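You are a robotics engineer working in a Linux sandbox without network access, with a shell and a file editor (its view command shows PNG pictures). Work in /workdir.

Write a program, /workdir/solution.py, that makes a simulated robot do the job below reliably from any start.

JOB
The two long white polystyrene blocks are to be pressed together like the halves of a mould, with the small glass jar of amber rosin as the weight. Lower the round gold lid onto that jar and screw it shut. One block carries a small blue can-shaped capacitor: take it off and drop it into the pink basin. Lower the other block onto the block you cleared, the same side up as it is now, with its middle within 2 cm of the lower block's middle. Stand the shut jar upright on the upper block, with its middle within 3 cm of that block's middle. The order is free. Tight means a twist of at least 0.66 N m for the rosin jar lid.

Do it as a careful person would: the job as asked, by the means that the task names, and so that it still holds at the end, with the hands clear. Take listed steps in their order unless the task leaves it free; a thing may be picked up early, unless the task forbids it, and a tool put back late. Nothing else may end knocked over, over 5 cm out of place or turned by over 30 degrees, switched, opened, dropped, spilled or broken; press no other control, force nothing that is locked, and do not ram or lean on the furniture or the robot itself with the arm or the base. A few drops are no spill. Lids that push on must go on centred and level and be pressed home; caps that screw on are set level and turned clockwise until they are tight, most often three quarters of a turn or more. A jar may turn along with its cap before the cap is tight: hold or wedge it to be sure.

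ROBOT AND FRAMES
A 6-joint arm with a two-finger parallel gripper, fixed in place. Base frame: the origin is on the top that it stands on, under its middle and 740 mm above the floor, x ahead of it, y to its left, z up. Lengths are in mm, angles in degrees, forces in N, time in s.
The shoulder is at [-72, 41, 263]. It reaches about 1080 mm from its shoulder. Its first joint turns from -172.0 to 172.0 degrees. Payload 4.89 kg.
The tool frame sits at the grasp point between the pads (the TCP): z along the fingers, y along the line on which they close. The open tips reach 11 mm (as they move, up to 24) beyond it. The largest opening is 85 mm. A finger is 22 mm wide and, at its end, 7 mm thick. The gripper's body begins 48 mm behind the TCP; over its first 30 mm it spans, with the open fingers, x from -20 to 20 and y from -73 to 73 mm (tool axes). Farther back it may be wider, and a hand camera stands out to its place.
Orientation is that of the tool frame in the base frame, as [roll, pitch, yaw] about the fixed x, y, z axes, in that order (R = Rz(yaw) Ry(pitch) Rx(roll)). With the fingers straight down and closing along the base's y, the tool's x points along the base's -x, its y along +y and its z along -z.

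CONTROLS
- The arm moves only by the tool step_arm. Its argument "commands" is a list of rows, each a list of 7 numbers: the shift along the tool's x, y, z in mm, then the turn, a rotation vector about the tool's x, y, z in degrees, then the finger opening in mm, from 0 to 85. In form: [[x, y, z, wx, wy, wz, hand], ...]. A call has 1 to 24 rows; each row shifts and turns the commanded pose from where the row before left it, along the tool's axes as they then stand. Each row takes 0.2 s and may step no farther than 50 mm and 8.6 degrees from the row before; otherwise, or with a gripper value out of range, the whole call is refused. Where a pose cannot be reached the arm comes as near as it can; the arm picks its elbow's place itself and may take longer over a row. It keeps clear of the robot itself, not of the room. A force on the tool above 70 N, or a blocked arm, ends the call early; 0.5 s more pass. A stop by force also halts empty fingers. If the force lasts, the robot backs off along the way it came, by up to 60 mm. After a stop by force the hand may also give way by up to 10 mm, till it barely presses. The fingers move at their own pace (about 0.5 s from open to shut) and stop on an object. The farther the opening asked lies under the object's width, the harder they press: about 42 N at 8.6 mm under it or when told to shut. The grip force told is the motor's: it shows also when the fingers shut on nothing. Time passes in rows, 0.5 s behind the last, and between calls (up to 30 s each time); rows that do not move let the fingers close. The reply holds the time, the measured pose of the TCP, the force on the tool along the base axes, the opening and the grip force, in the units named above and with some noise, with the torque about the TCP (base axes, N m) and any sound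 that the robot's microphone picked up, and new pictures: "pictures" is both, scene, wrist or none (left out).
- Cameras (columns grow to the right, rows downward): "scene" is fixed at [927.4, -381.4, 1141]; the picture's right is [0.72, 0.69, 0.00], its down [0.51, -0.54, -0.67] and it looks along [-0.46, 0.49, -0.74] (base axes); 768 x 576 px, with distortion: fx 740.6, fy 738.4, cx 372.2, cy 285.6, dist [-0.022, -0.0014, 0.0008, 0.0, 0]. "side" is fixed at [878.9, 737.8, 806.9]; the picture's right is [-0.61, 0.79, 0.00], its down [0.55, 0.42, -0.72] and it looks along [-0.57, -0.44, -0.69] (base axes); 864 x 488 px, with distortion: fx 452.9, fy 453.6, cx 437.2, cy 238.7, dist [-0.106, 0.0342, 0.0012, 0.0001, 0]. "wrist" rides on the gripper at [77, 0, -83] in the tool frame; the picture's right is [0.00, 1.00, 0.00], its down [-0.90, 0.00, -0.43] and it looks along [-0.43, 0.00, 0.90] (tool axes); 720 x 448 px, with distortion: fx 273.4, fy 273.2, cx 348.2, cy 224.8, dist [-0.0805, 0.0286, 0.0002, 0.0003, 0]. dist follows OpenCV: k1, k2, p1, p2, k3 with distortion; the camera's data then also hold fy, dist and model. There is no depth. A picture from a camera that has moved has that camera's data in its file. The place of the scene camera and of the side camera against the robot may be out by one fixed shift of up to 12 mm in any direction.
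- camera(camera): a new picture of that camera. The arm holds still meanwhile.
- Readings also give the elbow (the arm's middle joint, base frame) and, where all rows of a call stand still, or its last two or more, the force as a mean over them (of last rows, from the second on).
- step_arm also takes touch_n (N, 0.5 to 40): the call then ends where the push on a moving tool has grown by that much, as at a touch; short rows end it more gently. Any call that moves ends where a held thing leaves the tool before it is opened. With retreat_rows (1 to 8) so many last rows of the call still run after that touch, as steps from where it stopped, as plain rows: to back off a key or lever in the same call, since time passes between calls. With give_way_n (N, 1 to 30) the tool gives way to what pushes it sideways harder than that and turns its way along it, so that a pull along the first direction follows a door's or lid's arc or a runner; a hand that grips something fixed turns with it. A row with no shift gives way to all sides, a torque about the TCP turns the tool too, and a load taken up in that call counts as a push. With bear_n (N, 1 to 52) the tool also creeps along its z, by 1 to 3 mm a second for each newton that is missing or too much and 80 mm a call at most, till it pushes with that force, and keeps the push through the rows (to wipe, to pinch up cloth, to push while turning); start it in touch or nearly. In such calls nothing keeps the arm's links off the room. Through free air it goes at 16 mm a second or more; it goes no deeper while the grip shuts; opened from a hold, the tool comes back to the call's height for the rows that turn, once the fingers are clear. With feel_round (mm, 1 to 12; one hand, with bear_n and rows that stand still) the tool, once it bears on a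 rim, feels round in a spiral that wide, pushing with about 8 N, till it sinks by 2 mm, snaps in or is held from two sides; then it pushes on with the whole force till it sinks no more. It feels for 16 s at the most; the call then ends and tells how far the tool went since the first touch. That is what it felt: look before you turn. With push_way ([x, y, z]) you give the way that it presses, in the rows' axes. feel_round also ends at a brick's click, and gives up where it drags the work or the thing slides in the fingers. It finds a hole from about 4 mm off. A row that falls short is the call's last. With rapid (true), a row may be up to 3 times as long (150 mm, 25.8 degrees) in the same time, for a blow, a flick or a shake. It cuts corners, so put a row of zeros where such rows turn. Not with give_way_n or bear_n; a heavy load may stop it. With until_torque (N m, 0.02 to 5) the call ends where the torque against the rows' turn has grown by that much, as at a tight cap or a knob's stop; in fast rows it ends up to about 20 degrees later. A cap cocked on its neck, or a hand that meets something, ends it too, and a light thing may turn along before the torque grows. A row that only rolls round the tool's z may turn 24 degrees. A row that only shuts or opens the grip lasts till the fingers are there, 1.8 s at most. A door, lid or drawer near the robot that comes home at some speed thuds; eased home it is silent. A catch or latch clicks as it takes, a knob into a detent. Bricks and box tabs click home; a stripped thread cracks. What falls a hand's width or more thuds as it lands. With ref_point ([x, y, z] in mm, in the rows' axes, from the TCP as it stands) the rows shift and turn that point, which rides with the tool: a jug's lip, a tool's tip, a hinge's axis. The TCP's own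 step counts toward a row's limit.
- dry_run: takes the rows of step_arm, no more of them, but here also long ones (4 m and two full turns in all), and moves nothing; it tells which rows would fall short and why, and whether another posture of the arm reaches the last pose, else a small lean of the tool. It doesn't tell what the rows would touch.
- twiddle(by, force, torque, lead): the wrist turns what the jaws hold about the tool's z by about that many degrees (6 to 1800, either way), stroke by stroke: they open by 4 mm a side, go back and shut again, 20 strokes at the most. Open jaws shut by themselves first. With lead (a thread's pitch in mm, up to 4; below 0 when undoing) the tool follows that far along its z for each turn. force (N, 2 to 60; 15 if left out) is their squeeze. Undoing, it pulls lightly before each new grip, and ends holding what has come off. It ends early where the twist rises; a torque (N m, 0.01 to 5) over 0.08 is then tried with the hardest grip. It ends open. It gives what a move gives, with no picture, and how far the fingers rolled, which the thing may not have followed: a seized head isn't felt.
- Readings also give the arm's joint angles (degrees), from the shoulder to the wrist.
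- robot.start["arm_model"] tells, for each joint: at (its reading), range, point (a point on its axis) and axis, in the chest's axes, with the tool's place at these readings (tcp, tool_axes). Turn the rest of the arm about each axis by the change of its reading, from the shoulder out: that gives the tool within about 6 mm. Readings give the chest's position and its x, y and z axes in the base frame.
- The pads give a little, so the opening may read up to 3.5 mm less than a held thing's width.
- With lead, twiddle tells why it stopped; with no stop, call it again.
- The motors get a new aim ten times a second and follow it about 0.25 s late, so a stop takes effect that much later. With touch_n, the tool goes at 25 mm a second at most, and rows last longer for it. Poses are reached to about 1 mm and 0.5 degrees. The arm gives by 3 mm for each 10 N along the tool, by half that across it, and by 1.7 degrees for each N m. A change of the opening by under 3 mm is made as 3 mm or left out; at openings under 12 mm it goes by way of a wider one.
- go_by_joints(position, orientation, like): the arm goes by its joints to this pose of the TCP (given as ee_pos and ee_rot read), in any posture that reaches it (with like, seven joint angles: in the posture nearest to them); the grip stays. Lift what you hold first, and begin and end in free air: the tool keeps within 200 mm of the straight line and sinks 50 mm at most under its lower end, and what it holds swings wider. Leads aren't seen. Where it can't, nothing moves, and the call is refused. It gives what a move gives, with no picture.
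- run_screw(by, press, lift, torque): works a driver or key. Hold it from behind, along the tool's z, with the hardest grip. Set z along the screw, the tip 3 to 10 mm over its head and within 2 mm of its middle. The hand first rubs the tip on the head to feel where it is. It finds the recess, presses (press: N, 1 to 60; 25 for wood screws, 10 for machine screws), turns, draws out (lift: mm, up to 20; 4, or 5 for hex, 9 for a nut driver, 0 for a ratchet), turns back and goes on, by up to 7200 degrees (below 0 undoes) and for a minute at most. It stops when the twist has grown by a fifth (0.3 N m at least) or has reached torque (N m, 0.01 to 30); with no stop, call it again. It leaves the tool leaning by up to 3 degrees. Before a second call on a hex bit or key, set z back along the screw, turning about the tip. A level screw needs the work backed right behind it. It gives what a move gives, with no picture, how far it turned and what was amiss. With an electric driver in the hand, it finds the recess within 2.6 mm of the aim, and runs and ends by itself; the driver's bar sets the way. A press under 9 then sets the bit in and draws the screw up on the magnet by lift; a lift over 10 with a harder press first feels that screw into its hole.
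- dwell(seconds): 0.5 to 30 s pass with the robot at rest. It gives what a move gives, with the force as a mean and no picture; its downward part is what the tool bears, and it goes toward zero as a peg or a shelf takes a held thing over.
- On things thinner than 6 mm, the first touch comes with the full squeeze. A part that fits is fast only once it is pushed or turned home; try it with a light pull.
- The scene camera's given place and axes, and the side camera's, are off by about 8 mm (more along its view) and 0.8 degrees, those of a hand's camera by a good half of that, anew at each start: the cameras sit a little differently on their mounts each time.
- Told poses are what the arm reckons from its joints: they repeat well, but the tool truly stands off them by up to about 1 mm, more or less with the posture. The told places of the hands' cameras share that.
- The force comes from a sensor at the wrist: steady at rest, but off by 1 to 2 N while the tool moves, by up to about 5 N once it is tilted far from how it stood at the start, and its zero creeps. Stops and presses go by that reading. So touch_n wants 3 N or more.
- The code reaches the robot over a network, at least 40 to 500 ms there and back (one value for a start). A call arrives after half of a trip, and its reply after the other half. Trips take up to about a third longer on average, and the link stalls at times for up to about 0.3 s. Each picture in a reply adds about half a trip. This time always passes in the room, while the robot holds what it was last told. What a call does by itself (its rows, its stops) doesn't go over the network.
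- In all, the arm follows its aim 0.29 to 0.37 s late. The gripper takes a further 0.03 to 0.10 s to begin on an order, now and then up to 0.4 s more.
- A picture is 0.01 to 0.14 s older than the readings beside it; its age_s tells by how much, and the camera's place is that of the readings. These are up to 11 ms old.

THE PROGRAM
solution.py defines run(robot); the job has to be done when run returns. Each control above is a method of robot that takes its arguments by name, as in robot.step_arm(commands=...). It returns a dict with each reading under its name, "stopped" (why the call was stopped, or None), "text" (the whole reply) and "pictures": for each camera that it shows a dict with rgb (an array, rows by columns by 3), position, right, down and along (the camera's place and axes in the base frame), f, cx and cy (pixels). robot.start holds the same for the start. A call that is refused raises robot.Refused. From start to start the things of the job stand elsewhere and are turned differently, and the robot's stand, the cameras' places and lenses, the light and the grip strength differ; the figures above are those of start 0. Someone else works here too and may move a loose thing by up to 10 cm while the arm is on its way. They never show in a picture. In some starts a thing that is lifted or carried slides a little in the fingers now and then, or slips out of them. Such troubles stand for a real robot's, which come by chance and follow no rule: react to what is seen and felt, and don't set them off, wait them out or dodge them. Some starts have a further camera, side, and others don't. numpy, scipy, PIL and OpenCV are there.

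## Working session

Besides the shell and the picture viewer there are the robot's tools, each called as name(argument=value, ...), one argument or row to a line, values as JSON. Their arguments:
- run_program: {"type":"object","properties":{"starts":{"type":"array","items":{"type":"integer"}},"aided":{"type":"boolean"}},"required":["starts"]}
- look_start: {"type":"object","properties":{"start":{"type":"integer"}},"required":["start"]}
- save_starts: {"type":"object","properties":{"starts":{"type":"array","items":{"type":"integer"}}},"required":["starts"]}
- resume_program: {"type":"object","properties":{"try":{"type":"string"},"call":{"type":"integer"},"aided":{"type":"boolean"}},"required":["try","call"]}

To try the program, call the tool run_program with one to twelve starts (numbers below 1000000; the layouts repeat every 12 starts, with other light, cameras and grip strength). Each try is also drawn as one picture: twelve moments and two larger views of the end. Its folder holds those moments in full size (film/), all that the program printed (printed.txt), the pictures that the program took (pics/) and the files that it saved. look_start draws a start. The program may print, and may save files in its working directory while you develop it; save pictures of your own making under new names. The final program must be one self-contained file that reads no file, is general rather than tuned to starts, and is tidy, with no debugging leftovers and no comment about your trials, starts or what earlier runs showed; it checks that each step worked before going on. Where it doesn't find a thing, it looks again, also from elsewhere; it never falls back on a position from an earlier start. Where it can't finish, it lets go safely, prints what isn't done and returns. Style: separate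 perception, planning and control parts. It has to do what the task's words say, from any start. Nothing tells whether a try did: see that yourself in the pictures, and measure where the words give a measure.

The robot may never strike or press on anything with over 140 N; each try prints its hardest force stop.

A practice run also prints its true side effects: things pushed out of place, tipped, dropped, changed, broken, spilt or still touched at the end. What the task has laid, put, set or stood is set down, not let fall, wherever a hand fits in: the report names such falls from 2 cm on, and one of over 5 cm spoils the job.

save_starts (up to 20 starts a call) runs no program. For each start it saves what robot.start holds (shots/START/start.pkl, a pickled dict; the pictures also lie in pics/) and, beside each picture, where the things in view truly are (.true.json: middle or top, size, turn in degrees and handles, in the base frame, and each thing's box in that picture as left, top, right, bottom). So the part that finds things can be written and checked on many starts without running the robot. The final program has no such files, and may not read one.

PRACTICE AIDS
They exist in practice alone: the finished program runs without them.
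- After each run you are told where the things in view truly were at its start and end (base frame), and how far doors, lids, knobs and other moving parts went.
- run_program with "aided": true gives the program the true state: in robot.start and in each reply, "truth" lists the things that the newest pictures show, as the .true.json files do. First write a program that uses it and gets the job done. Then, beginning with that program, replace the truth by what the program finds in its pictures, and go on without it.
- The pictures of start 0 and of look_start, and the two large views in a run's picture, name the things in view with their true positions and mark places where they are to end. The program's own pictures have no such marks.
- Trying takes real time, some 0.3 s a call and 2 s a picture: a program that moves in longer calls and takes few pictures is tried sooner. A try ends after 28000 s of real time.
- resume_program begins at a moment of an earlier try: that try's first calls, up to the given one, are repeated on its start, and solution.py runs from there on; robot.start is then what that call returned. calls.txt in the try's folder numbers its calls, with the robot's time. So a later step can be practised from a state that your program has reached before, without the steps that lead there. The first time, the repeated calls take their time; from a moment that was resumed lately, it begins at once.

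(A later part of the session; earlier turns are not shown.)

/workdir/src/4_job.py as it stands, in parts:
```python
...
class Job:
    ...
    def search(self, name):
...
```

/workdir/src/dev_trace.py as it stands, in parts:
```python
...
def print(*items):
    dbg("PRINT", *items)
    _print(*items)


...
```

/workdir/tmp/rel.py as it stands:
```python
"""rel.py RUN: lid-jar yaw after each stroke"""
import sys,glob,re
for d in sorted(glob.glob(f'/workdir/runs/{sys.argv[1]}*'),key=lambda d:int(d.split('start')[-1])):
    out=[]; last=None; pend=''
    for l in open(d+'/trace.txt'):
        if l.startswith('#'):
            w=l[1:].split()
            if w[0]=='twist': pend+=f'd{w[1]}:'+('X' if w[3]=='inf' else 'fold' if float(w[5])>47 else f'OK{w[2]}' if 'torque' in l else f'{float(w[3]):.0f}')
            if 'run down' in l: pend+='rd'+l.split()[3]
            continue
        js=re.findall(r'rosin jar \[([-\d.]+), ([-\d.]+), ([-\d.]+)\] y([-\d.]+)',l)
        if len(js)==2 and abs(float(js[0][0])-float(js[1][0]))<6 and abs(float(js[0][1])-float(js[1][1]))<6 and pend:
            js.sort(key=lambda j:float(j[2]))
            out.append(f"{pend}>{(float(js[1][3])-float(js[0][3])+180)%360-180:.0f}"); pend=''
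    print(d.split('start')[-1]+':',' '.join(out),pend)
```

run_program(
  starts=[135,137,127,142,143,144,145,146,147,148,149,150],
  aided=true,
)

```text
start 135: the program ran to its end; ended at 170 s after 97 calls; force stops 0; side effects: none; picture: runs/041_start135/film.png
truly, at the start (base frame, mm): rosin jar middle [421.0, 481.0, 21.0], turned -50.0 degrees; dead capacitor middle [368.0, 368.0, 108.0], turned -135.0 degrees; scrap basin middle [392.0, -24.0, 52.0], turned -135.0 degrees; polystyrene packing block middle [263.0, 287.0, 45.0], turned -135.0 degrees; polystyrene packing block middle [368.0, 368.0, 45.0], turned -135.0 degrees
truly, at the end (base frame, mm): rosin jar middle [366.0, 370.0, 200.0], turned 41.0 degrees; dead capacitor middle [360.0, -39.0, 22.0], turned 103.0 degrees; scrap basin middle [392.0, -24.0, 52.0], turned -135.0 degrees; polystyrene packing block middle [367.0, 368.0, 135.0], turned -135.0 degrees; polystyrene packing block middle [368.0, 368.0, 45.0], turned -135.0 degrees; rosin jar lid middle [366.0, 370.0, 219.0], turned -37.0 degrees; memory stick middle [483.0, 250.0, 35.0], turned -135.0 degrees; usb hub middle [463.0, 230.0, 9.0], turned -135.0 degrees
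truly, parts that move: slash key slides from 0 (shut) to 1 (open) mm: -0 at the start, -0 to -0 on the way, -0 at the end; close bracket key slides from 0 (shut) to 1 (open) mm: -0 at the start, -0 to -0 on the way, -0 at the end; enter key slides from 0 (shut) to 1 (open) mm: -0 at the start, -0 to -0 on the way, -0 at the end; equals key slides from 0 (shut) to 1 (open) mm: -0 at the start, -0 to -0 on the way, -0 at the end; forward arrow key slides from 0 (shut) to 1 (open) mm: -0 at the start, -0 to -0 on the way, -0 at the end; up arrow key slides from 0 (shut) to 1 (open) mm: -0 at the start, -0 to -0 on the way, -0 at the end; lamp switch slides from 0 (shut) to 12 (open) mm: 12 at the start, 12 to 12 on the way, 12 at the end; quote key slides from 0 (shut) to 1 (open) mm: -0 at the start, -0 to -0 on the way, -0 at the end
The job is done.

start 137: the program ran to its end; ended at 281 s after 139 calls; force stops 0; side effects: none; picture: runs/041_start137/film.png
truly, at the start (base frame, mm): rosin jar middle [786.0, 93.0, 21.0], turned 1.0 degrees; dead capacitor middle [670.0, 0.0, 108.0], turned 180.0 degrees; scrap basin middle [410.0, -295.0, 52.0], turned 180.0 degrees; polystyrene packing block middle [460.0, 4.0, 45.0], turned -180.0 degrees; polystyrene packing block middle [670.0, 0.0, 45.0], turned -180.0 degrees; black wire offcut middle [489.0, -355.0, 63.0]; gooseneck lamp middle [330.0, -490.0, 99.0], turned 180.0 degrees; lamp switch middle [255.0, -445.0, 33.0], slid to 12.0 (shut 0.0, open 12.0); scrap circuit board middle [432.0, -317.0, 9.0], turned -155.0 degrees; sound jack plug middle [510.0, -496.0, 40.0], turned 168.0 degrees; old heat sink middle [425.0, -259.0, 13.0], turned 165.0 degrees; screen power plug middle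 [499.0, -496.0, 28.0], turned 168.0 degrees; keyboard receiver plug middle [531.0, -502.0, 36.0], turned 168.0 degrees; hub usb plug middle [533.0, -491.0, 28.0], turned 168.0 degrees; hub cable middle [536.0, -316.0, 7.0]; touch screen usb plug middle [554.0, -496.0, 34.0], turned 168.0 degrees
truly, at the end (base frame, mm): rosin jar middle [670.0, 1.0, 200.0], turned 122.0 degrees; dead capacitor middle [379.0, -284.0, 22.0], turned 62.0 degrees; scrap basin middle [410.0, -295.0, 52.0], turned 180.0 degrees; polystyrene packing block middle [671.0, 1.0, 135.0], turned 180.0 degrees; polystyrene packing block middle [670.0, 0.0, 45.0], turned 180.0 degrees; rosin jar lid middle [670.0, 1.0, 219.0], turned -50.0 degrees; memory stick middle [668.0, -165.0, 35.0], turned 180.0 degrees; usb hub middle [640.0, -165.0, 9.0], turned 180.0 degrees
truly, parts that move: lamp switch slides from 0 (shut) to 12 (open) mm: 12 at the start, 12 to 12 on the way, 12 at the end; enter key slides from 0 (shut) to 1 (open) mm: -0 at the start, -0 to -0 on the way, -0 at the end; up arrow key slides from 0 (shut) to 1 (open) mm: -0 at the start, -0 to -0 on the way, -0 at the end; slash key slides from 0 (shut) to 1 (open) mm: -0 at the start, -0 to -0 on the way, -0 at the end; close bracket key slides from 0 (shut) to 1 (open) mm: -0 at the start, -0 to -0 on the way, -0 at the end; equals key slides from 0 (shut) to 1 (open) mm: -0 at the start, -0 to -0 on the way, -0 at the end; forward arrow key slides from 0 (shut) to 1 (open) mm: -0 at the start, -0 to -0 on the way, -0 at the end; quote key slides from 0 (shut) to 1 (open) mm: -0 at the start, -0 to -0 on the way, -0 at the end
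The job is done.

start 127: the program ran to its end; ended at 296 s after 137 calls; force stops 0; side effects: none; picture: runs/041_start127/film.png
truly, at the start (base frame, mm): rosin jar middle [590.0, -715.0, 21.0], turned 136.0 degrees; dead capacitor middle [544.0, -544.0, 108.0], turned 135.0 degrees; scrap basin middle [152.0, -569.0, 52.0], turned 135.0 degrees; polystyrene packing block middle [301.0, -234.0, 45.0], turned 135.0 degrees; polystyrene packing block middle [544.0, -544.0, 45.0], turned 135.0 degrees; gooseneck lamp middle [-43.0, -650.0, 99.0], turned 135.0 degrees; lamp switch middle [-64.0, -566.0, 33.0], slid to 12.0 (shut 0.0, open 12.0); black wire offcut middle [165.0, -668.0, 63.0]; relay board middle [-21.0, -361.0, 10.0], turned 135.0 degrees; scrap circuit board middle [152.0, -600.0, 9.0], turned 160.0 degrees; sponge middle [124.0, -357.0, 16.0]; old heat sink middle [188.0, -554.0, 13.0], turned 120.0 degrees; battery charger switch middle [-233.0, -569.0, 17.0], slid to 0.0 (shut 0.0, open 12.0); battery charger middle [-255.0, -615.0, 31.0], turned 135.0 degrees; reel of solder wire middle [-226.0, -382.0, 13.0], turned 135.0 degrees; sound jack plug middle [81.0, -782.0, 40.0], turned 123.0 degrees
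truly, at the end (base frame, mm): rosin jar middle [544.0, -544.0, 200.0], turned 125.0 degrees; dead capacitor middle [135.0, -538.0, 22.0], turned 17.0 degrees; scrap basin middle [152.0, -569.0, 52.0], turned 135.0 degrees; polystyrene packing block middle [546.0, -544.0, 135.0], turned 135.0 degrees; polystyrene packing block middle [545.0, -545.0, 45.0], turned 135.0 degrees; rosin jar lid middle [544.0, -544.0, 219.0], turned 67.0 degrees; memory stick middle [426.0, -660.0, 35.0], turned 135.0 degrees; usb hub middle [407.0, -640.0, 9.0], turned 135.0 degrees
truly, parts that move: lamp switch slides from 0 (shut) to 12 (open) mm: 12 at the start, 12 to 12 on the way, 12 at the end; battery charger switch slides from 0 (shut) to 12 (open) mm: 0 at the start, 0 to 0 on the way, 0 at the end; enter key slides from 0 (shut) to 1 (open) mm: -0 at the start, -0 to -0 on the way, -0 at the end; up arrow key slides from 0 (shut) to 1 (open) mm: -0 at the start, -0 to -0 on the way, -0 at the end; slash key slides from 0 (shut) to 1 (open) mm: -0 at the start, -0 to -0 on the way, -0 at the end; close bracket key slides from 0 (shut) to 1 (open) mm: -0 at the start, -0 to -0 on the way, -0 at the end; equals key slides from 0 (shut) to 1 (open) mm: -0 at the start, -0 to -0 on the way, -0 at the end; forward arrow key slides from 0 (shut) to 1 (open) mm: -0 at the start, -0 to -0 on the way, -0 at the end
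The job is done.

start 142: the program ran to its end; ended at 239 s after 120 calls; force stops 0; side effects: none; picture: runs/041_start142/film.png
truly, at the start (base frame, mm): rosin jar middle [113.0, 644.0, 21.0], turned 175.0 degrees; dead capacitor middle [0.0, 520.0, 108.0], turned -90.0 degrees; scrap basin middle [295.0, 260.0, 52.0], turned -90.0 degrees; polystyrene packing block middle [2.0, 435.0, 45.0], turned -90.0 degrees; polystyrene packing block middle [0.0, 520.0, 45.0], turned -90.0 degrees; black wire offcut middle [355.0, 339.0, 63.0]; memory stick middle [165.0, 518.0, 35.0], turned -90.0 degrees; hub cable middle [316.0, 386.0, 7.0]; usb hub middle [165.0, 490.0, 9.0], turned -90.0 degrees; touch screen middle [341.0, 567.0, 25.0], turned -94.0 degrees; screen cable middle [362.0, 416.0, 7.0]; touch screen cable middle [379.0, 412.0, 11.0]; old heat sink middle [259.0, 275.0, 13.0], turned -105.0 degrees; scrap circuit board middle [317.0, 282.0, 9.0], turned -65.0 degrees; sound jack plug middle [496.0, 360.0, 40.0], turned -102.0 degrees; touch screen usb plug middle [496.0, 404.0, 34.0], turned -102.0 degrees
truly, at the end (base frame, mm): rosin jar middle [0.0, 525.0, 200.0], turned 113.0 degrees; dead capacitor middle [284.0, 230.0, 22.0], turned 152.0 degrees; scrap basin middle [295.0, 260.0, 52.0], turned -90.0 degrees; polystyrene packing block middle [0.0, 525.0, 135.0], turned -91.0 degrees; polystyrene packing block middle [0.0, 522.0, 45.0], turned -90.0 degrees; rosin jar lid middle [0.0, 525.0, 219.0], turned -145.0 degrees; memory stick middle [165.0, 518.0, 35.0], turned -90.0 degrees; usb hub middle [165.0, 490.0, 9.0], turned -90.0 degrees
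truly, parts that move: up arrow key slides from 0 (shut) to 1 (open) mm: -0 at the start, -0 to -0 on the way, -0 at the end; slash key slides from 0 (shut) to 1 (open) mm: -0 at the start, -0 to -0 on the way, -0 at the end; close bracket key slides from 0 (shut) to 1 (open) mm: -0 at the start, -0 to -0 on the way, -0 at the end; enter key slides from 0 (shut) to 1 (open) mm: -0 at the start, -0 to -0 on the way, -0 at the end; equals key slides from 0 (shut) to 1 (open) mm: -0 at the start, -0 to -0 on the way, -0 at the end; lamp switch slides from 0 (shut) to 12 (open) mm: 12 at the start, 12 to 12 on the way, 12 at the end; forward arrow key slides from 0 (shut) to 1 (open) mm: -0 at the start, -0 to -0 on the way, -0 at the end; quote key slides from 0 (shut) to 1 (open) mm: -0 at the start, -0 to -0 on the way, -0 at the end
The job is done.

start 143: the program ran to its end; ended at 223 s after 127 calls; force stops 0; side effects: none; picture: runs/041_start143/film.png
truly, at the start (base frame, mm): rosin jar middle [791.0, -95.0, 21.0], turned -179.0 degrees; dead capacitor middle [670.0, 0.0, 108.0], turned 180.0 degrees; scrap basin middle [410.0, -295.0, 52.0], turned 180.0 degrees; polystyrene packing block middle [466.0, 27.0, 45.0], turned -180.0 degrees; polystyrene packing block middle [670.0, 0.0, 45.0], turned -180.0 degrees; memory stick middle [668.0, -165.0, 35.0], turned 180.0 degrees; usb hub middle [640.0, -165.0, 9.0], turned 180.0 degrees
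truly, at the end (base frame, mm): rosin jar middle [669.0, 2.0, 200.0], turned -10.0 degrees; dead capacitor middle [379.0, -281.0, 22.0], turned 62.0 degrees; scrap basin middle [410.0, -295.0, 52.0], turned 180.0 degrees; polystyrene packing block middle [669.0, 1.0, 135.0], turned 180.0 degrees; polystyrene packing block middle [670.0, 0.0, 45.0], turned -180.0 degrees; rosin jar lid middle [669.0, 2.0, 219.0], turned -7.0 degrees; memory stick middle [668.0, -165.0, 35.0], turned 180.0 degrees; usb hub middle [640.0, -165.0, 9.0], turned 180.0 degrees
truly, parts that move: enter key slides from 0 (shut) to 1 (open) mm: -0 at the start, -0 to -0 on the way, -0 at the end; up arrow key slides from 0 (shut) to 1 (open) mm: -0 at the start, -0 to -0 on the way, -0 at the end; slash key slides from 0 (shut) to 1 (open) mm: -0 at the start, -0 to -0 on the way, -0 at the end; close bracket key slides from 0 (shut) to 1 (open) mm: -0 at the start, -0 to -0 on the way, -0 at the end; lamp switch slides from 0 (shut) to 12 (open) mm: 12 at the start, 12 to 12 on the way, 12 at the end; mute key slides from 0 (shut) to 1 (open) mm: -0 at the start, -0 to -0 on the way, -0 at the end; copy key slides from 0 (shut) to 1 (open) mm: -0 at the start, -0 to -0 on the way, -0 at the end; space key slides from 0 (shut) to 1 (open) mm: -0 at the start, -0 to -0 on the way, -0 at the end
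The job is done.

start 144: the program ran to its end; ended at 255 s after 140 calls; force stops 0; side effects: none; picture: runs/041_start144/film.png
truly, at the start (base frame, mm): rosin jar middle [448.0, 497.0, 21.0], turned -136.0 degrees; dead capacitor middle [403.0, 403.0, 108.0], turned -135.0 degrees; scrap basin middle [428.0, 11.0, 52.0], turned -135.0 degrees; polystyrene packing block middle [242.0, 264.0, 45.0], turned -135.0 degrees; polystyrene packing block middle [403.0, 403.0, 45.0], turned -135.0 degrees
truly, at the end (base frame, mm): rosin jar middle [403.0, 404.0, 200.0], turned 120.0 degrees; dead capacitor middle [398.0, -5.0, 22.0], turned 140.0 degrees; scrap basin middle [428.0, 11.0, 52.0], turned -135.0 degrees; polystyrene packing block middle [404.0, 404.0, 135.0], turned -135.0 degrees; polystyrene packing block middle [403.0, 403.0, 45.0], turned -135.0 degrees; rosin jar lid middle [403.0, 404.0, 219.0], turned 144.0 degrees; memory stick middle [518.0, 285.0, 35.0], turned -135.0 degrees; usb hub middle [499.0, 265.0, 9.0], turned -135.0 degrees
truly, parts that move: up arrow key slides from 0 (shut) to 1 (open) mm: -0 at the start, -0 to -0 on the way, -0 at the end; slash key slides from 0 (shut) to 1 (open) mm: -0 at the start, -0 to -0 on the way, -0 at the end; close bracket key slides from 0 (shut) to 1 (open) mm: -0 at the start, -0 to -0 on the way, -0 at the end; enter key slides from 0 (shut) to 1 (open) mm: -0 at the start, -0 to -0 on the way, -0 at the end; equals key slides from 0 (shut) to 1 (open) mm: -0 at the start, -0 to -0 on the way, -0 at the end; lamp switch slides from 0 (shut) to 12 (open) mm: 12 at the start, 12 to 12 on the way, 12 at the end; forward arrow key slides from 0 (shut) to 1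 (open) mm: -0 at the start, -0 to -0 on the way, -0 at the end; quote key slides from 0 (shut) to 1 (open) mm: -0 at the start, -0 to -0 on the way, -0 at the end
weigh_down: a move was cut short (stopped in row 6: the held thing left the tool; the commanded pose is now the measured one)
The job is done.

start 145: the program ran to its end; ended at 230 s after 140 calls; force stops 0; side effects: none; picture: runs/041_start145/film.png
truly, at the start (base frame, mm): rosin jar middle [197.0, 737.0, 21.0], turned 1.0 degrees; dead capacitor middle [0.0, 670.0, 108.0], turned -90.0 degrees; scrap basin middle [295.0, 410.0, 52.0], turned -90.0 degrees; polystyrene packing block middle [0.0, 410.0, 45.0], turned -90.0 degrees; polystyrene packing block middle [0.0, 670.0, 45.0], turned -90.0 degrees; gooseneck lamp middle [490.0, 330.0, 99.0], turned -90.0 degrees; black wire offcut middle [355.0, 489.0, 63.0]; lamp switch middle [445.0, 255.0, 33.0], slid to 12.0 (shut 0.0, open 12.0); sound jack plug middle [496.0, 510.0, 40.0], turned -102.0 degrees; screen power plug middle [496.0, 498.0, 28.0], turned -102.0 degrees; scrap circuit board middle [317.0, 432.0, 9.0], turned -65.0 degrees; keyboard receiver plug middle [502.0, 530.0, 36.0], turned -102.0 degrees; hub usb plug middle [491.0, 533.0, 28.0], turned -102.0 degrees; touch screen usb plug middle [496.0, 554.0, 34.0], turned -102.0 degrees; old heat sink middle [259.0, 425.0, 13.0], turned -105.0 degrees; screen power cable middle [578.0, 463.0, 18.0]
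truly, at the end (base frame, mm): rosin jar middle [-2.0, 670.0, 200.0], turned -31.0 degrees; dead capacitor middle [285.0, 376.0, 22.0], turned 139.0 degrees; scrap basin middle [295.0, 410.0, 52.0], turned -90.0 degrees; polystyrene packing block middle [-1.0, 670.0, 135.0], turned -90.0 degrees; polystyrene packing block middle [0.0, 670.0, 45.0], turned -90.0 degrees; rosin jar lid middle [-2.0, 670.0, 219.0], turned -121.0 degrees; memory stick middle [165.0, 668.0, 35.0], turned -90.0 degrees; usb hub middle [165.0, 640.0, 9.0], turned -90.0 degrees
truly, parts that move: lamp switch slides from 0 (shut) to 12 (open) mm: 12 at the start, 12 to 12 on the way, 12 at the end; up arrow key slides from 0 (shut) to 1 (open) mm: -0 at the start, -0 to -0 on the way, -0 at the end; slash key slides from 0 (shut) to 1 (open) mm: -0 at the start, -0 to -0 on the way, -0 at the end; close bracket key slides from 0 (shut) to 1 (open) mm: -0 at the start, -0 to -0 on the way, -0 at the end; enter key slides from 0 (shut) to 1 (open) mm: -0 at the start, -0 to -0 on the way, -0 at the end; equals key slides from 0 (shut) to 1 (open) mm: -0 at the start, -0 to -0 on the way, -0 at the end; forward arrow key slides from 0 (shut) to 1 (open) mm: -0 at the start, -0 to -0 on the way, -0 at the end; quote key slides from 0 (shut) to 1 (open) mm: -0 at the start, -0 to -0 on the way, -0 at the end
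The job is done.

start 146: the program ran to its end; ended at 238 s after 128 calls; force stops 0; side effects: none; picture: runs/041_start146/film.png
truly, at the start (base frame, mm): rosin jar middle [960.0, 105.0, 21.0], turned -90.0 degrees; dead capacitor middle [770.0, 0.0, 108.0], turned 180.0 degrees; scrap basin middle [510.0, -295.0, 52.0], turned 180.0 degrees; polystyrene packing block middle [419.0, 35.0, 45.0], turned -180.0 degrees; polystyrene packing block middle [770.0, 0.0, 45.0], turned -180.0 degrees; memory stick middle [768.0, -165.0, 35.0], turned 180.0 degrees; usb hub middle [740.0, -165.0, 9.0], turned 180.0 degrees
truly, at the end (base frame, mm): rosin jar middle [771.0, 1.0, 200.0], turned -154.0 degrees; dead capacitor middle [478.0, -283.0, 22.0], turned 58.0 degrees; scrap basin middle [510.0, -295.0, 52.0], turned 180.0 degrees; polystyrene packing block middle [771.0, 0.0, 135.0], turned 179.0 degrees; polystyrene packing block middle [770.0, 0.0, 45.0], turned -180.0 degrees; rosin jar lid middle [771.0, 1.0, 219.0], turned -148.0 degrees; memory stick middle [768.0, -165.0, 35.0], turned 180.0 degrees; usb hub middle [740.0, -165.0, 9.0], turned 180.0 degrees
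truly, parts that move: up arrow key slides from 0 (shut) to 1 (open) mm: -0 at the start, -0 to -0 on the way, -0 at the end; slash key slides from 0 (shut) to 1 (open) mm: -0 at the start, -0 to -0 on the way, -0 at the end; close bracket key slides from 0 (shut) to 1 (open) mm: -0 at the start, -0 to -0 on the way, -0 at the end; enter key slides from 0 (shut) to 1 (open) mm: -0 at the start, -0 to -0 on the way, -0 at the end; equals key slides from 0 (shut) to 1 (open) mm: -0 at the start, -0 to -0 on the way, -0 at the end; forward arrow key slides from 0 (shut) to 1 (open) mm: -0 at the start, -0 to -0 on the way, -0 at the end; lamp switch slides from 0 (shut) to 12 (open) mm: 12 at the start, 12 to 12 on the way, 12 at the end; quote key slides from 0 (shut) to 1 (open) mm: -0 at the start, -0 to -0 on the way, -0 at the end
The job is done.

start 147: the program ran to its end; ended at 227 s after 128 calls; force stops 0; side effects: none; picture: runs/041_start147/film.png
truly, at the start (base frame, mm): rosin jar middle [421.0, 481.0, 21.0], turned -50.0 degrees; dead capacitor middle [368.0, 368.0, 108.0], turned -135.0 degrees; scrap basin middle [392.0, -24.0, 52.0], turned -135.0 degrees; polystyrene packing block middle [263.0, 287.0, 45.0], turned -135.0 degrees; polystyrene packing block middle [368.0, 368.0, 45.0], turned -135.0 degrees; memory stick middle [483.0, 250.0, 35.0], turned -135.0 degrees; usb hub middle [463.0, 230.0, 9.0], turned -135.0 degrees; touch screen middle [642.0, 160.0, 25.0], turned -139.0 degrees; black wire offcut middle [491.0, -11.0, 63.0]; hub cable middle [497.0, 49.0, 7.0]; screen cable middle [550.0, 38.0, 7.0]; touch screen cable middle [559.0, 23.0, 11.0]; rosin jar lid middle [580.0, 509.0, 5.0], turned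 -135.0 degrees; old heat sink middle [378.0, 12.0, 13.0], turned -150.0 degrees; reversing camera lead middle [747.0, 347.0, 4.0]
truly, at the end (base frame, mm): rosin jar middle [368.0, 368.0, 200.0], turned -159.0 degrees; dead capacitor middle [361.0, -39.0, 22.0], turned 106.0 degrees; scrap basin middle [392.0, -24.0, 52.0], turned -135.0 degrees; polystyrene packing block middle [368.0, 368.0, 135.0], turned -135.0 degrees; polystyrene packing block middle [368.0, 368.0, 45.0], turned -135.0 degrees; rosin jar lid middle [368.0, 368.0, 219.0], turned 125.0 degrees; memory stick middle [483.0, 250.0, 35.0], turned -135.0 degrees; usb hub middle [463.0, 230.0, 9.0], turned -135.0 degrees
truly, parts that move: enter key slides from 0 (shut) to 1 (open) mm: -0 at the start, -0 to -0 on the way, -0 at the end; del key slides from 0 (shut) to 1 (open) mm: -0 at the start, -0 to -0 on the way, -0 at the end; space key slides from 0 (shut) to 1 (open) mm: -0 at the start, -0 to -0 on the way, -0 at the end; fn key slides from 0 (shut) to 1 (open) mm: -0 at the start, -0 to -0 on the way, -0 at the end; mute key slides from 0 (shut) to 1 (open) mm: -0 at the start, -0 to -0 on the way, -0 at the end; alt key slides from 0 (shut) to 1 (open) mm: -0 at the start, -0 to -0 on the way, -0 at the end; copy key slides from 0 (shut) to 1 (open) mm: -0 at the start, -0 to -0 on the way, -0 at the end; up arrow key slides from 0 (shut) to 1 (open) mm: -0 at the start, -0 to -0 on the way, -0 at the end
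The job is done.

start 148: the program ran to its end; ended at 189 s after 104 calls; force stops 0; side effects: none; picture: runs/041_start148/film.png
truly, at the start (base frame, mm): rosin jar middle [469.0, 533.0, 21.0], turned -53.0 degrees; dead capacitor middle [368.0, 368.0, 108.0], turned -135.0 degrees; scrap basin middle [392.0, -24.0, 52.0], turned -135.0 degrees; polystyrene packing block middle [276.0, 286.0, 45.0], turned -135.0 degrees; polystyrene packing block middle [368.0, 368.0, 45.0], turned -135.0 degrees; memory stick middle [483.0, 250.0, 35.0], turned -135.0 degrees; usb hub middle [463.0, 230.0, 9.0], turned -135.0 degrees
truly, at the end (base frame, mm): rosin jar middle [368.0, 368.0, 200.0], turned -151.0 degrees; dead capacitor middle [361.0, -41.0, 22.0], turned 106.0 degrees; scrap basin middle [392.0, -24.0, 52.0], turned -135.0 degrees; polystyrene packing block middle [367.0, 368.0, 135.0], turned -136.0 degrees; polystyrene packing block middle [368.0, 368.0, 45.0], turned -135.0 degrees; rosin jar lid middle [368.0, 368.0, 219.0], turned 136.0 degrees; memory stick middle [483.0, 250.0, 35.0], turned -135.0 degrees; usb hub middle [463.0, 230.0, 9.0], turned -135.0 degrees
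truly, parts that move: up arrow key slides from 0 (shut) to 1 (open) mm: -0 at the start, -0 to -0 on the way, -0 at the end; slash key slides from 0 (shut) to 1 (open) mm: -0 at the start, -0 to -0 on the way, -0 at the end; close bracket key slides from 0 (shut) to 1 (open) mm: -0 at the start, -0 to -0 on the way, -0 at the end; enter key slides from 0 (shut) to 1 (open) mm: -0 at the start, -0 to -0 on the way, -0 at the end; equals key slides from 0 (shut) to 1 (open) mm: -0 at the start, -0 to -0 on the way, -0 at the end; lamp switch slides from 0 (shut) to 12 (open) mm: 12 at the start, 12 to 12 on the way, 12 at the end; forward arrow key slides from 0 (shut) to 1 (open) mm: -0 at the start, -0 to -0 on the way, -0 at the end; quote key slides from 0 (shut) to 1 (open) mm: -0 at the start, -0 to -0 on the way, -0 at the end
The job is done.

start 149: the program ran to its end; ended at 179 s after 104 calls; force stops 0; side effects: none; picture: runs/041_start149/film.png
truly, at the start (base frame, mm): rosin jar middle [786.0, 93.0, 21.0], turned 1.0 degrees; dead capacitor middle [670.0, 0.0, 108.0], turned 180.0 degrees; scrap basin middle [410.0, -295.0, 52.0], turned 180.0 degrees; polystyrene packing block middle [460.0, 4.0, 45.0], turned -180.0 degrees; polystyrene packing block middle [670.0, 0.0, 45.0], turned -180.0 degrees
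truly, at the end (base frame, mm): rosin jar middle [672.0, -1.0, 200.0], turned 107.0 degrees; dead capacitor middle [378.0, -284.0, 22.0], turned 61.0 degrees; scrap basin middle [410.0, -295.0, 52.0], turned 180.0 degrees; polystyrene packing block middle [671.0, 1.0, 135.0], turned 180.0 degrees; polystyrene packing block middle [670.0, 0.0, 45.0], turned -180.0 degrees; rosin jar lid middle [672.0, -1.0, 219.0], turned -64.0 degrees; memory stick middle [668.0, -165.0, 35.0], turned 180.0 degrees; usb hub middle [640.0, -165.0, 9.0], turned 180.0 degrees
truly, parts that move: up arrow key slides from 0 (shut) to 1 (open) mm: -0 at the start, -0 to -0 on the way, -0 at the end; slash key slides from 0 (shut) to 1 (open) mm: -0 at the start, -0 to -0 on the way, -0 at the end; close bracket key slides from 0 (shut) to 1 (open) mm: -0 at the start, -0 to -0 on the way, -0 at the end; enter key slides from 0 (shut) to 1 (open) mm: -0 at the start, -0 to -0 on the way, -0 at the end; equals key slides from 0 (shut) to 1 (open) mm: -0 at the start, -0 to -0 on the way, -0 at the end; lamp switch slides from 0 (shut) to 12 (open) mm: 12 at the start, 12 to 12 on the way, 12 at the end; forward arrow key slides from 0 (shut) to 1 (open) mm: -0 at the start, -0 to -0 on the way, -0 at the end; quote key slides from 0 (shut) to 1 (open) mm: -0 at the start, -0 to -0 on the way, -0 at the end
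The job is done.

start 150: the program ran to its end; ended at 232 s after 127 calls; force stops 0; side effects: none; picture: runs/041_start150/film.png
truly, at the start (base frame, mm): rosin jar middle [459.0, 583.0, 21.0], turned -142.0 degrees; dead capacitor middle [403.0, 403.0, 108.0], turned -135.0 degrees; scrap basin middle [428.0, 11.0, 52.0], turned -135.0 degrees; polystyrene packing block middle [271.0, 255.0, 45.0], turned -135.0 degrees; polystyrene packing block middle [403.0, 403.0, 45.0], turned -135.0 degrees; black wire offcut middle [526.0, 24.0, 63.0]; old heat sink middle [413.0, 47.0, 13.0], turned -150.0 degrees; hub cable middle [532.0, 85.0, 7.0]; memory stick middle [518.0, 285.0, 35.0], turned -135.0 degrees; scrap circuit board middle [459.0, 11.0, 9.0], turned -110.0 degrees; screen cable middle [585.0, 74.0, 7.0]; touch screen cable middle [594.0, 59.0, 11.0]; usb hub middle [498.0, 265.0, 9.0], turned -135.0 degrees; sound jack plug middle [641.0, -60.0, 40.0], turned -147.0 degrees; keyboard receiver plug middle [659.0, -50.0, 36.0], turned -147.0 degrees; touch screen middle [677.0, 196.0, 25.0], turned -139.0 degrees
truly, at the end (base frame, mm): rosin jar middle [402.0, 402.0, 200.0], turned -32.0 degrees; dead capacitor middle [394.0, -7.0, 22.0], turned 107.0 degrees; scrap basin middle [428.0, 11.0, 52.0], turned -135.0 degrees; polystyrene packing block middle [403.0, 403.0, 135.0], turned -135.0 degrees; polystyrene packing block middle [403.0, 403.0, 45.0], turned -135.0 degrees; rosin jar lid middle [402.0, 402.0, 219.0], turned -10.0 degrees; memory stick middle [518.0, 285.0, 35.0], turned -135.0 degrees; usb hub middle [498.0, 265.0, 9.0], turned -135.0 degrees
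truly, parts that move: up arrow key slides from 0 (shut) to 1 (open) mm: -0 at the start, -0 to -0 on the way, -0 at the end; slash key slides from 0 (shut) to 1 (open) mm: -0 at the start, -0 to -0 on the way, -0 at the end; close bracket key slides from 0 (shut) to 1 (open) mm: -0 at the start, -0 to -0 on the way, -0 at the end; enter key slides from 0 (shut) to 1 (open) mm: -0 at the start, -0 to -0 on the way, -0 at the end; equals key slides from 0 (shut) to 1 (open) mm: -0 at the start, -0 to -0 on the way, -0 at the end; lamp switch slides from 0 (shut) to 12 (open) mm: 12 at the start, 12 to 12 on the way, 12 at the end; forward arrow key slides from 0 (shut) to 1 (open) mm: -0 at the start, -0 to -0 on the way, -0 at the end; quote key slides from 0 (shut) to 1 (open) mm: -0 at the start, -0 to -0 on the way, -0 at the end
The job is done.
```

```bash
cd /workdir && python tmp/sum.py 041 | cut -c1-520; python tmp/rel.py 041
```

```text
127: cal 0.92 | litter 3768.0 4048.0 | lid on [ 0.4 -0.1 9. ] | feel: | lid on [-0.3 -1.4 4.1] | run down 108 3.0 | tw OK0.72 | stack 2.0 | end 1.0 180.0 1.3 | @137 The job is done.
135: cal 0.95 | litter 3780.0 4068.0 | lid on [0.1 0.2 0.2] | run down 90 -0.9 | tw OK0.72 | stack 1.6 | end 1.7 180.0 1.5 | @97 The job is done.
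137: cal 0.94 | litter 3700.0 4000.0 | lid on [-0.3 -0.1 5.4] | feel: | lid on [ 2.4 -1.5 -0.4] | run down 100 -1.5 | tw 66/0.69 64/0.64 67/0.70 OK0.72 | stack 1.8 | end 0.7 180.0 1.4 | @139 The job is done.
142: cal 0.93 | litter 3792.0 4080.0 | lid on [-0.7 0.6 5.6] | feel:ok | lid on [-3.1 -0.7 -0.1] | run down 84 -1.1 | tw 65/0.70 OK0.72 | stack 2.6 | end 0.4 180.0 1.8 | @120 The job is done.
143: cal 0.94 | litter 3616.0 3924.0 | lid on [0.9 0.3 4.6] | feel:ok | lid on [-0.4 -3.1 -1.1] | run down 109 -3.0 | tw 64/0.65 67/0.66 OK0.72 | stack 2.5 | end 1.4 180.0 1.4 | @127 The job is done.
144: cal 0.96 | litter 3820.0 4184.0 | lid on [ 0.7 -0.2 4.5] | feel:ok | lid on [-2.1 -2.3 -1.5] | run down 88 -2.8 | tw 66/0.68 OK0.72 | stack 1.1 | @121 Weigh_down: a move was cut short (stopped in row 6: the held thing left the tool; the commanded pose is  | end 0.6 180.0 1.1 | @140 The job is done.
145: cal 0.9 | litter 3788.0 4128.0 | lid on [-0.5 0.2 -0.3] | run down 88 -1.1 | tw 65/0.36 OK0.72 | stack 1.0 | end 1.4 180.0 1.9 | @140 The job is done.
146: cal 0.95 | litter 3628.0 3920.0 | lid on [-0. 0.3 5.5] | feel:ok | lid on [-2.9 0.3 0.1] | run down 88 -0.8 | tw 65/0.61 OK0.72 | stack 0.6 | end 1.4 180.0 0.2 | @128 The job is done.
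147: cal 0.95 | litter 3816.0 4060.0 | lid on [0.1 0.2 5.2] | feel: | lid on [-2.2 1.1 -0.4] | run down 85 -1.4 | tw 64/0.64 66/0.62 OK0.72 | stack 1.1 | end 0.7 180.0 0.9 | @128 The job is done.
148: cal 0.94 | litter 3776.0 4092.0 | lid on [ 0.6 0.4 -0.2] | run down 88 -2.5 | tw 66/0.70 OK0.72 | stack 2.0 | end 1.0 180.0 1.4 | @104 The job is done.
149: cal 0.94 | litter 3592.0 3880.0 | lid on [ 0.6 -0. 5.1] | feel:ok | lid on [-1.7 -0.3 -0.6] | run down 88 -1.6 | tw OK0.72 | stack 2.0 | end 1.7 180.0 0.4 | @104 The job is done.
150: cal 0.93 | litter 3784.0 4100.0 | lid on [-0. 1.2 5.4] | feel:ok | lid on [-4. 3.4 -0.2] | run down 90 -1.5 | tw 66/0.38 67/0.63 OK0.72 | stack 1.9 | end 0.8 180.0 1.4 | @127 The job is done.
127: rd108>-41 d38.9:OK0.72>-58 
135: rd90>-60 d28.9:OK0.72>-78 
137: rd100>-154 d34.0:66>-170 d34.7:64>-170 d36.5:67>-171 d36.8:OK0.72>-171 
142: rd84>120 d31.7:65>104 d32.9:OK0.72>102 
143: rd109>21 d35.1:64>5 d36.9:67>4 d37.0:OK0.72>2 
144: rd88>42 d33.0:66>25 d33.9:OK0.72>24 
145: rd88>-72 d36.7:65>-88 d38.3:OK0.72>-89 
146: rd88>23 d38.7:65>9 d39.9:OK0.72>6 
147: rd85>-58 d28.9:64>-75 d30.4:66>-76 d30.9:OK0.72>-76 
148: rd88>-55 d31.6:66>-73 d32.2:OK0.72>-73 
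149: rd88>-155 d33.9:OK0.72>-172 
150: rd90>40 d32.9:66>24 d33.9:67>22 d34.1:OK0.72>22 
```

```bash
cd /workdir && cat > tmp/events.py <<'E'
"""events.py RUN.. : things that moved without a grip, and slips"""
import sys,glob,re,numpy as np
for d in sorted(sum((glob.glob(f'/workdir/runs/{r}_*') for r in sys.argv[1:]),[])):
    known={}; grips=[]; ev=[]; p=None
    for l in open(d+'/trace.txt'):
        if l.startswith('#'): continue
        n=int(l.split()[0]); where=l.split(': ')[0].split()[-1]
        g=re.search(r' p=(\[.*?\])',l)
        if g:
            prev,p=p,np.array(eval(g[1]))
            if 'grip>' in where or 'press_and' in where or 'let_go' in where or 'clear_block>set_op' in where: grips.append((n,p))
            if 'held thing left' in l and 'press_and' not in where: ev.append(f'SLIP@{n} {where.split(">")[0]} from z{prev[2]:.0f} at z{p[2]:.0f} dxy{np.hypot(*(p-prev)[:2]):.0f} '+l.split('stopped in')[1][:7])
            continue
        for name,x,y,z,yaw,t in re.findall(r'([a-z ]{9}) \[([-\d.]+), ([-\d.]+), ([-\d.]+)\] y([-\d.]+) t(\d+)',l):
            q=np.array([float(x),float(y),float(z)])
            if name=='rosin jar': name='lid' if q[2]<10 else 'jar' if abs(q[2]-21)<2 else None
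            if name=='dead capa' and abs(q[2]-108)>2: name=None
            if name=='polystyre' and abs(q[2]-45)>2: name=None
            if int(t)>8 and name!='dead capa': ev.append(f'TILT@{n} {name} {q} {t}')
            if not name: continue
            L=known.setdefault(name,[])
            near=[k for k in L if np.linalg.norm(k[1]-q)<6]
            if near: near[0][0]=n; near[0][1]=q; continue
            if L and not (name=='polystyre' and len(L)<2):
                k=min(L,key=lambda k:np.linalg.norm(k[1]-q))
                if not any(m>k[0] and np.hypot(*(pp-k[1])[:2])<25 for m,pp in grips): ev.append(f'MOVED@{k[0]}-{n} {name} by {np.linalg.norm(k[1]-q):.0f} {where[:28]}')
                L[:]=[x for x in L if x is not k]
            L.append([n,q])
    if ev: print(d.split('/')[-1],' | '.join(ev[:6]))
E
python tmp/events.py 035 036 041
```

```text
035_start120 SLIP@134 weigh_down from z24 at z135 dxy1  row 5: | SLIP@145 weigh_down from z24 at z156 dxy1  row 5:
035_start126 SLIP@53 put_lid_on from z21 at z109 dxy15  row 5: | MOVED@68-79 jar by 6 tighten>twist_lid>examine>vi | SLIP@136 weigh_down from z25 at z186 dxy1  row 6:
036_start127 MOVED@99-123 jar by 96 put_lid_on>make_room>examine
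041_start127 MOVED@83-98 jar by 6 tighten>twist_lid>make_room_
041_start144 SLIP@121 weigh_down from z24 at z185 dxy1  row 6:
041_start150 MOVED@54-65 jar by 6 tighten>twist_lid>make_room_
```

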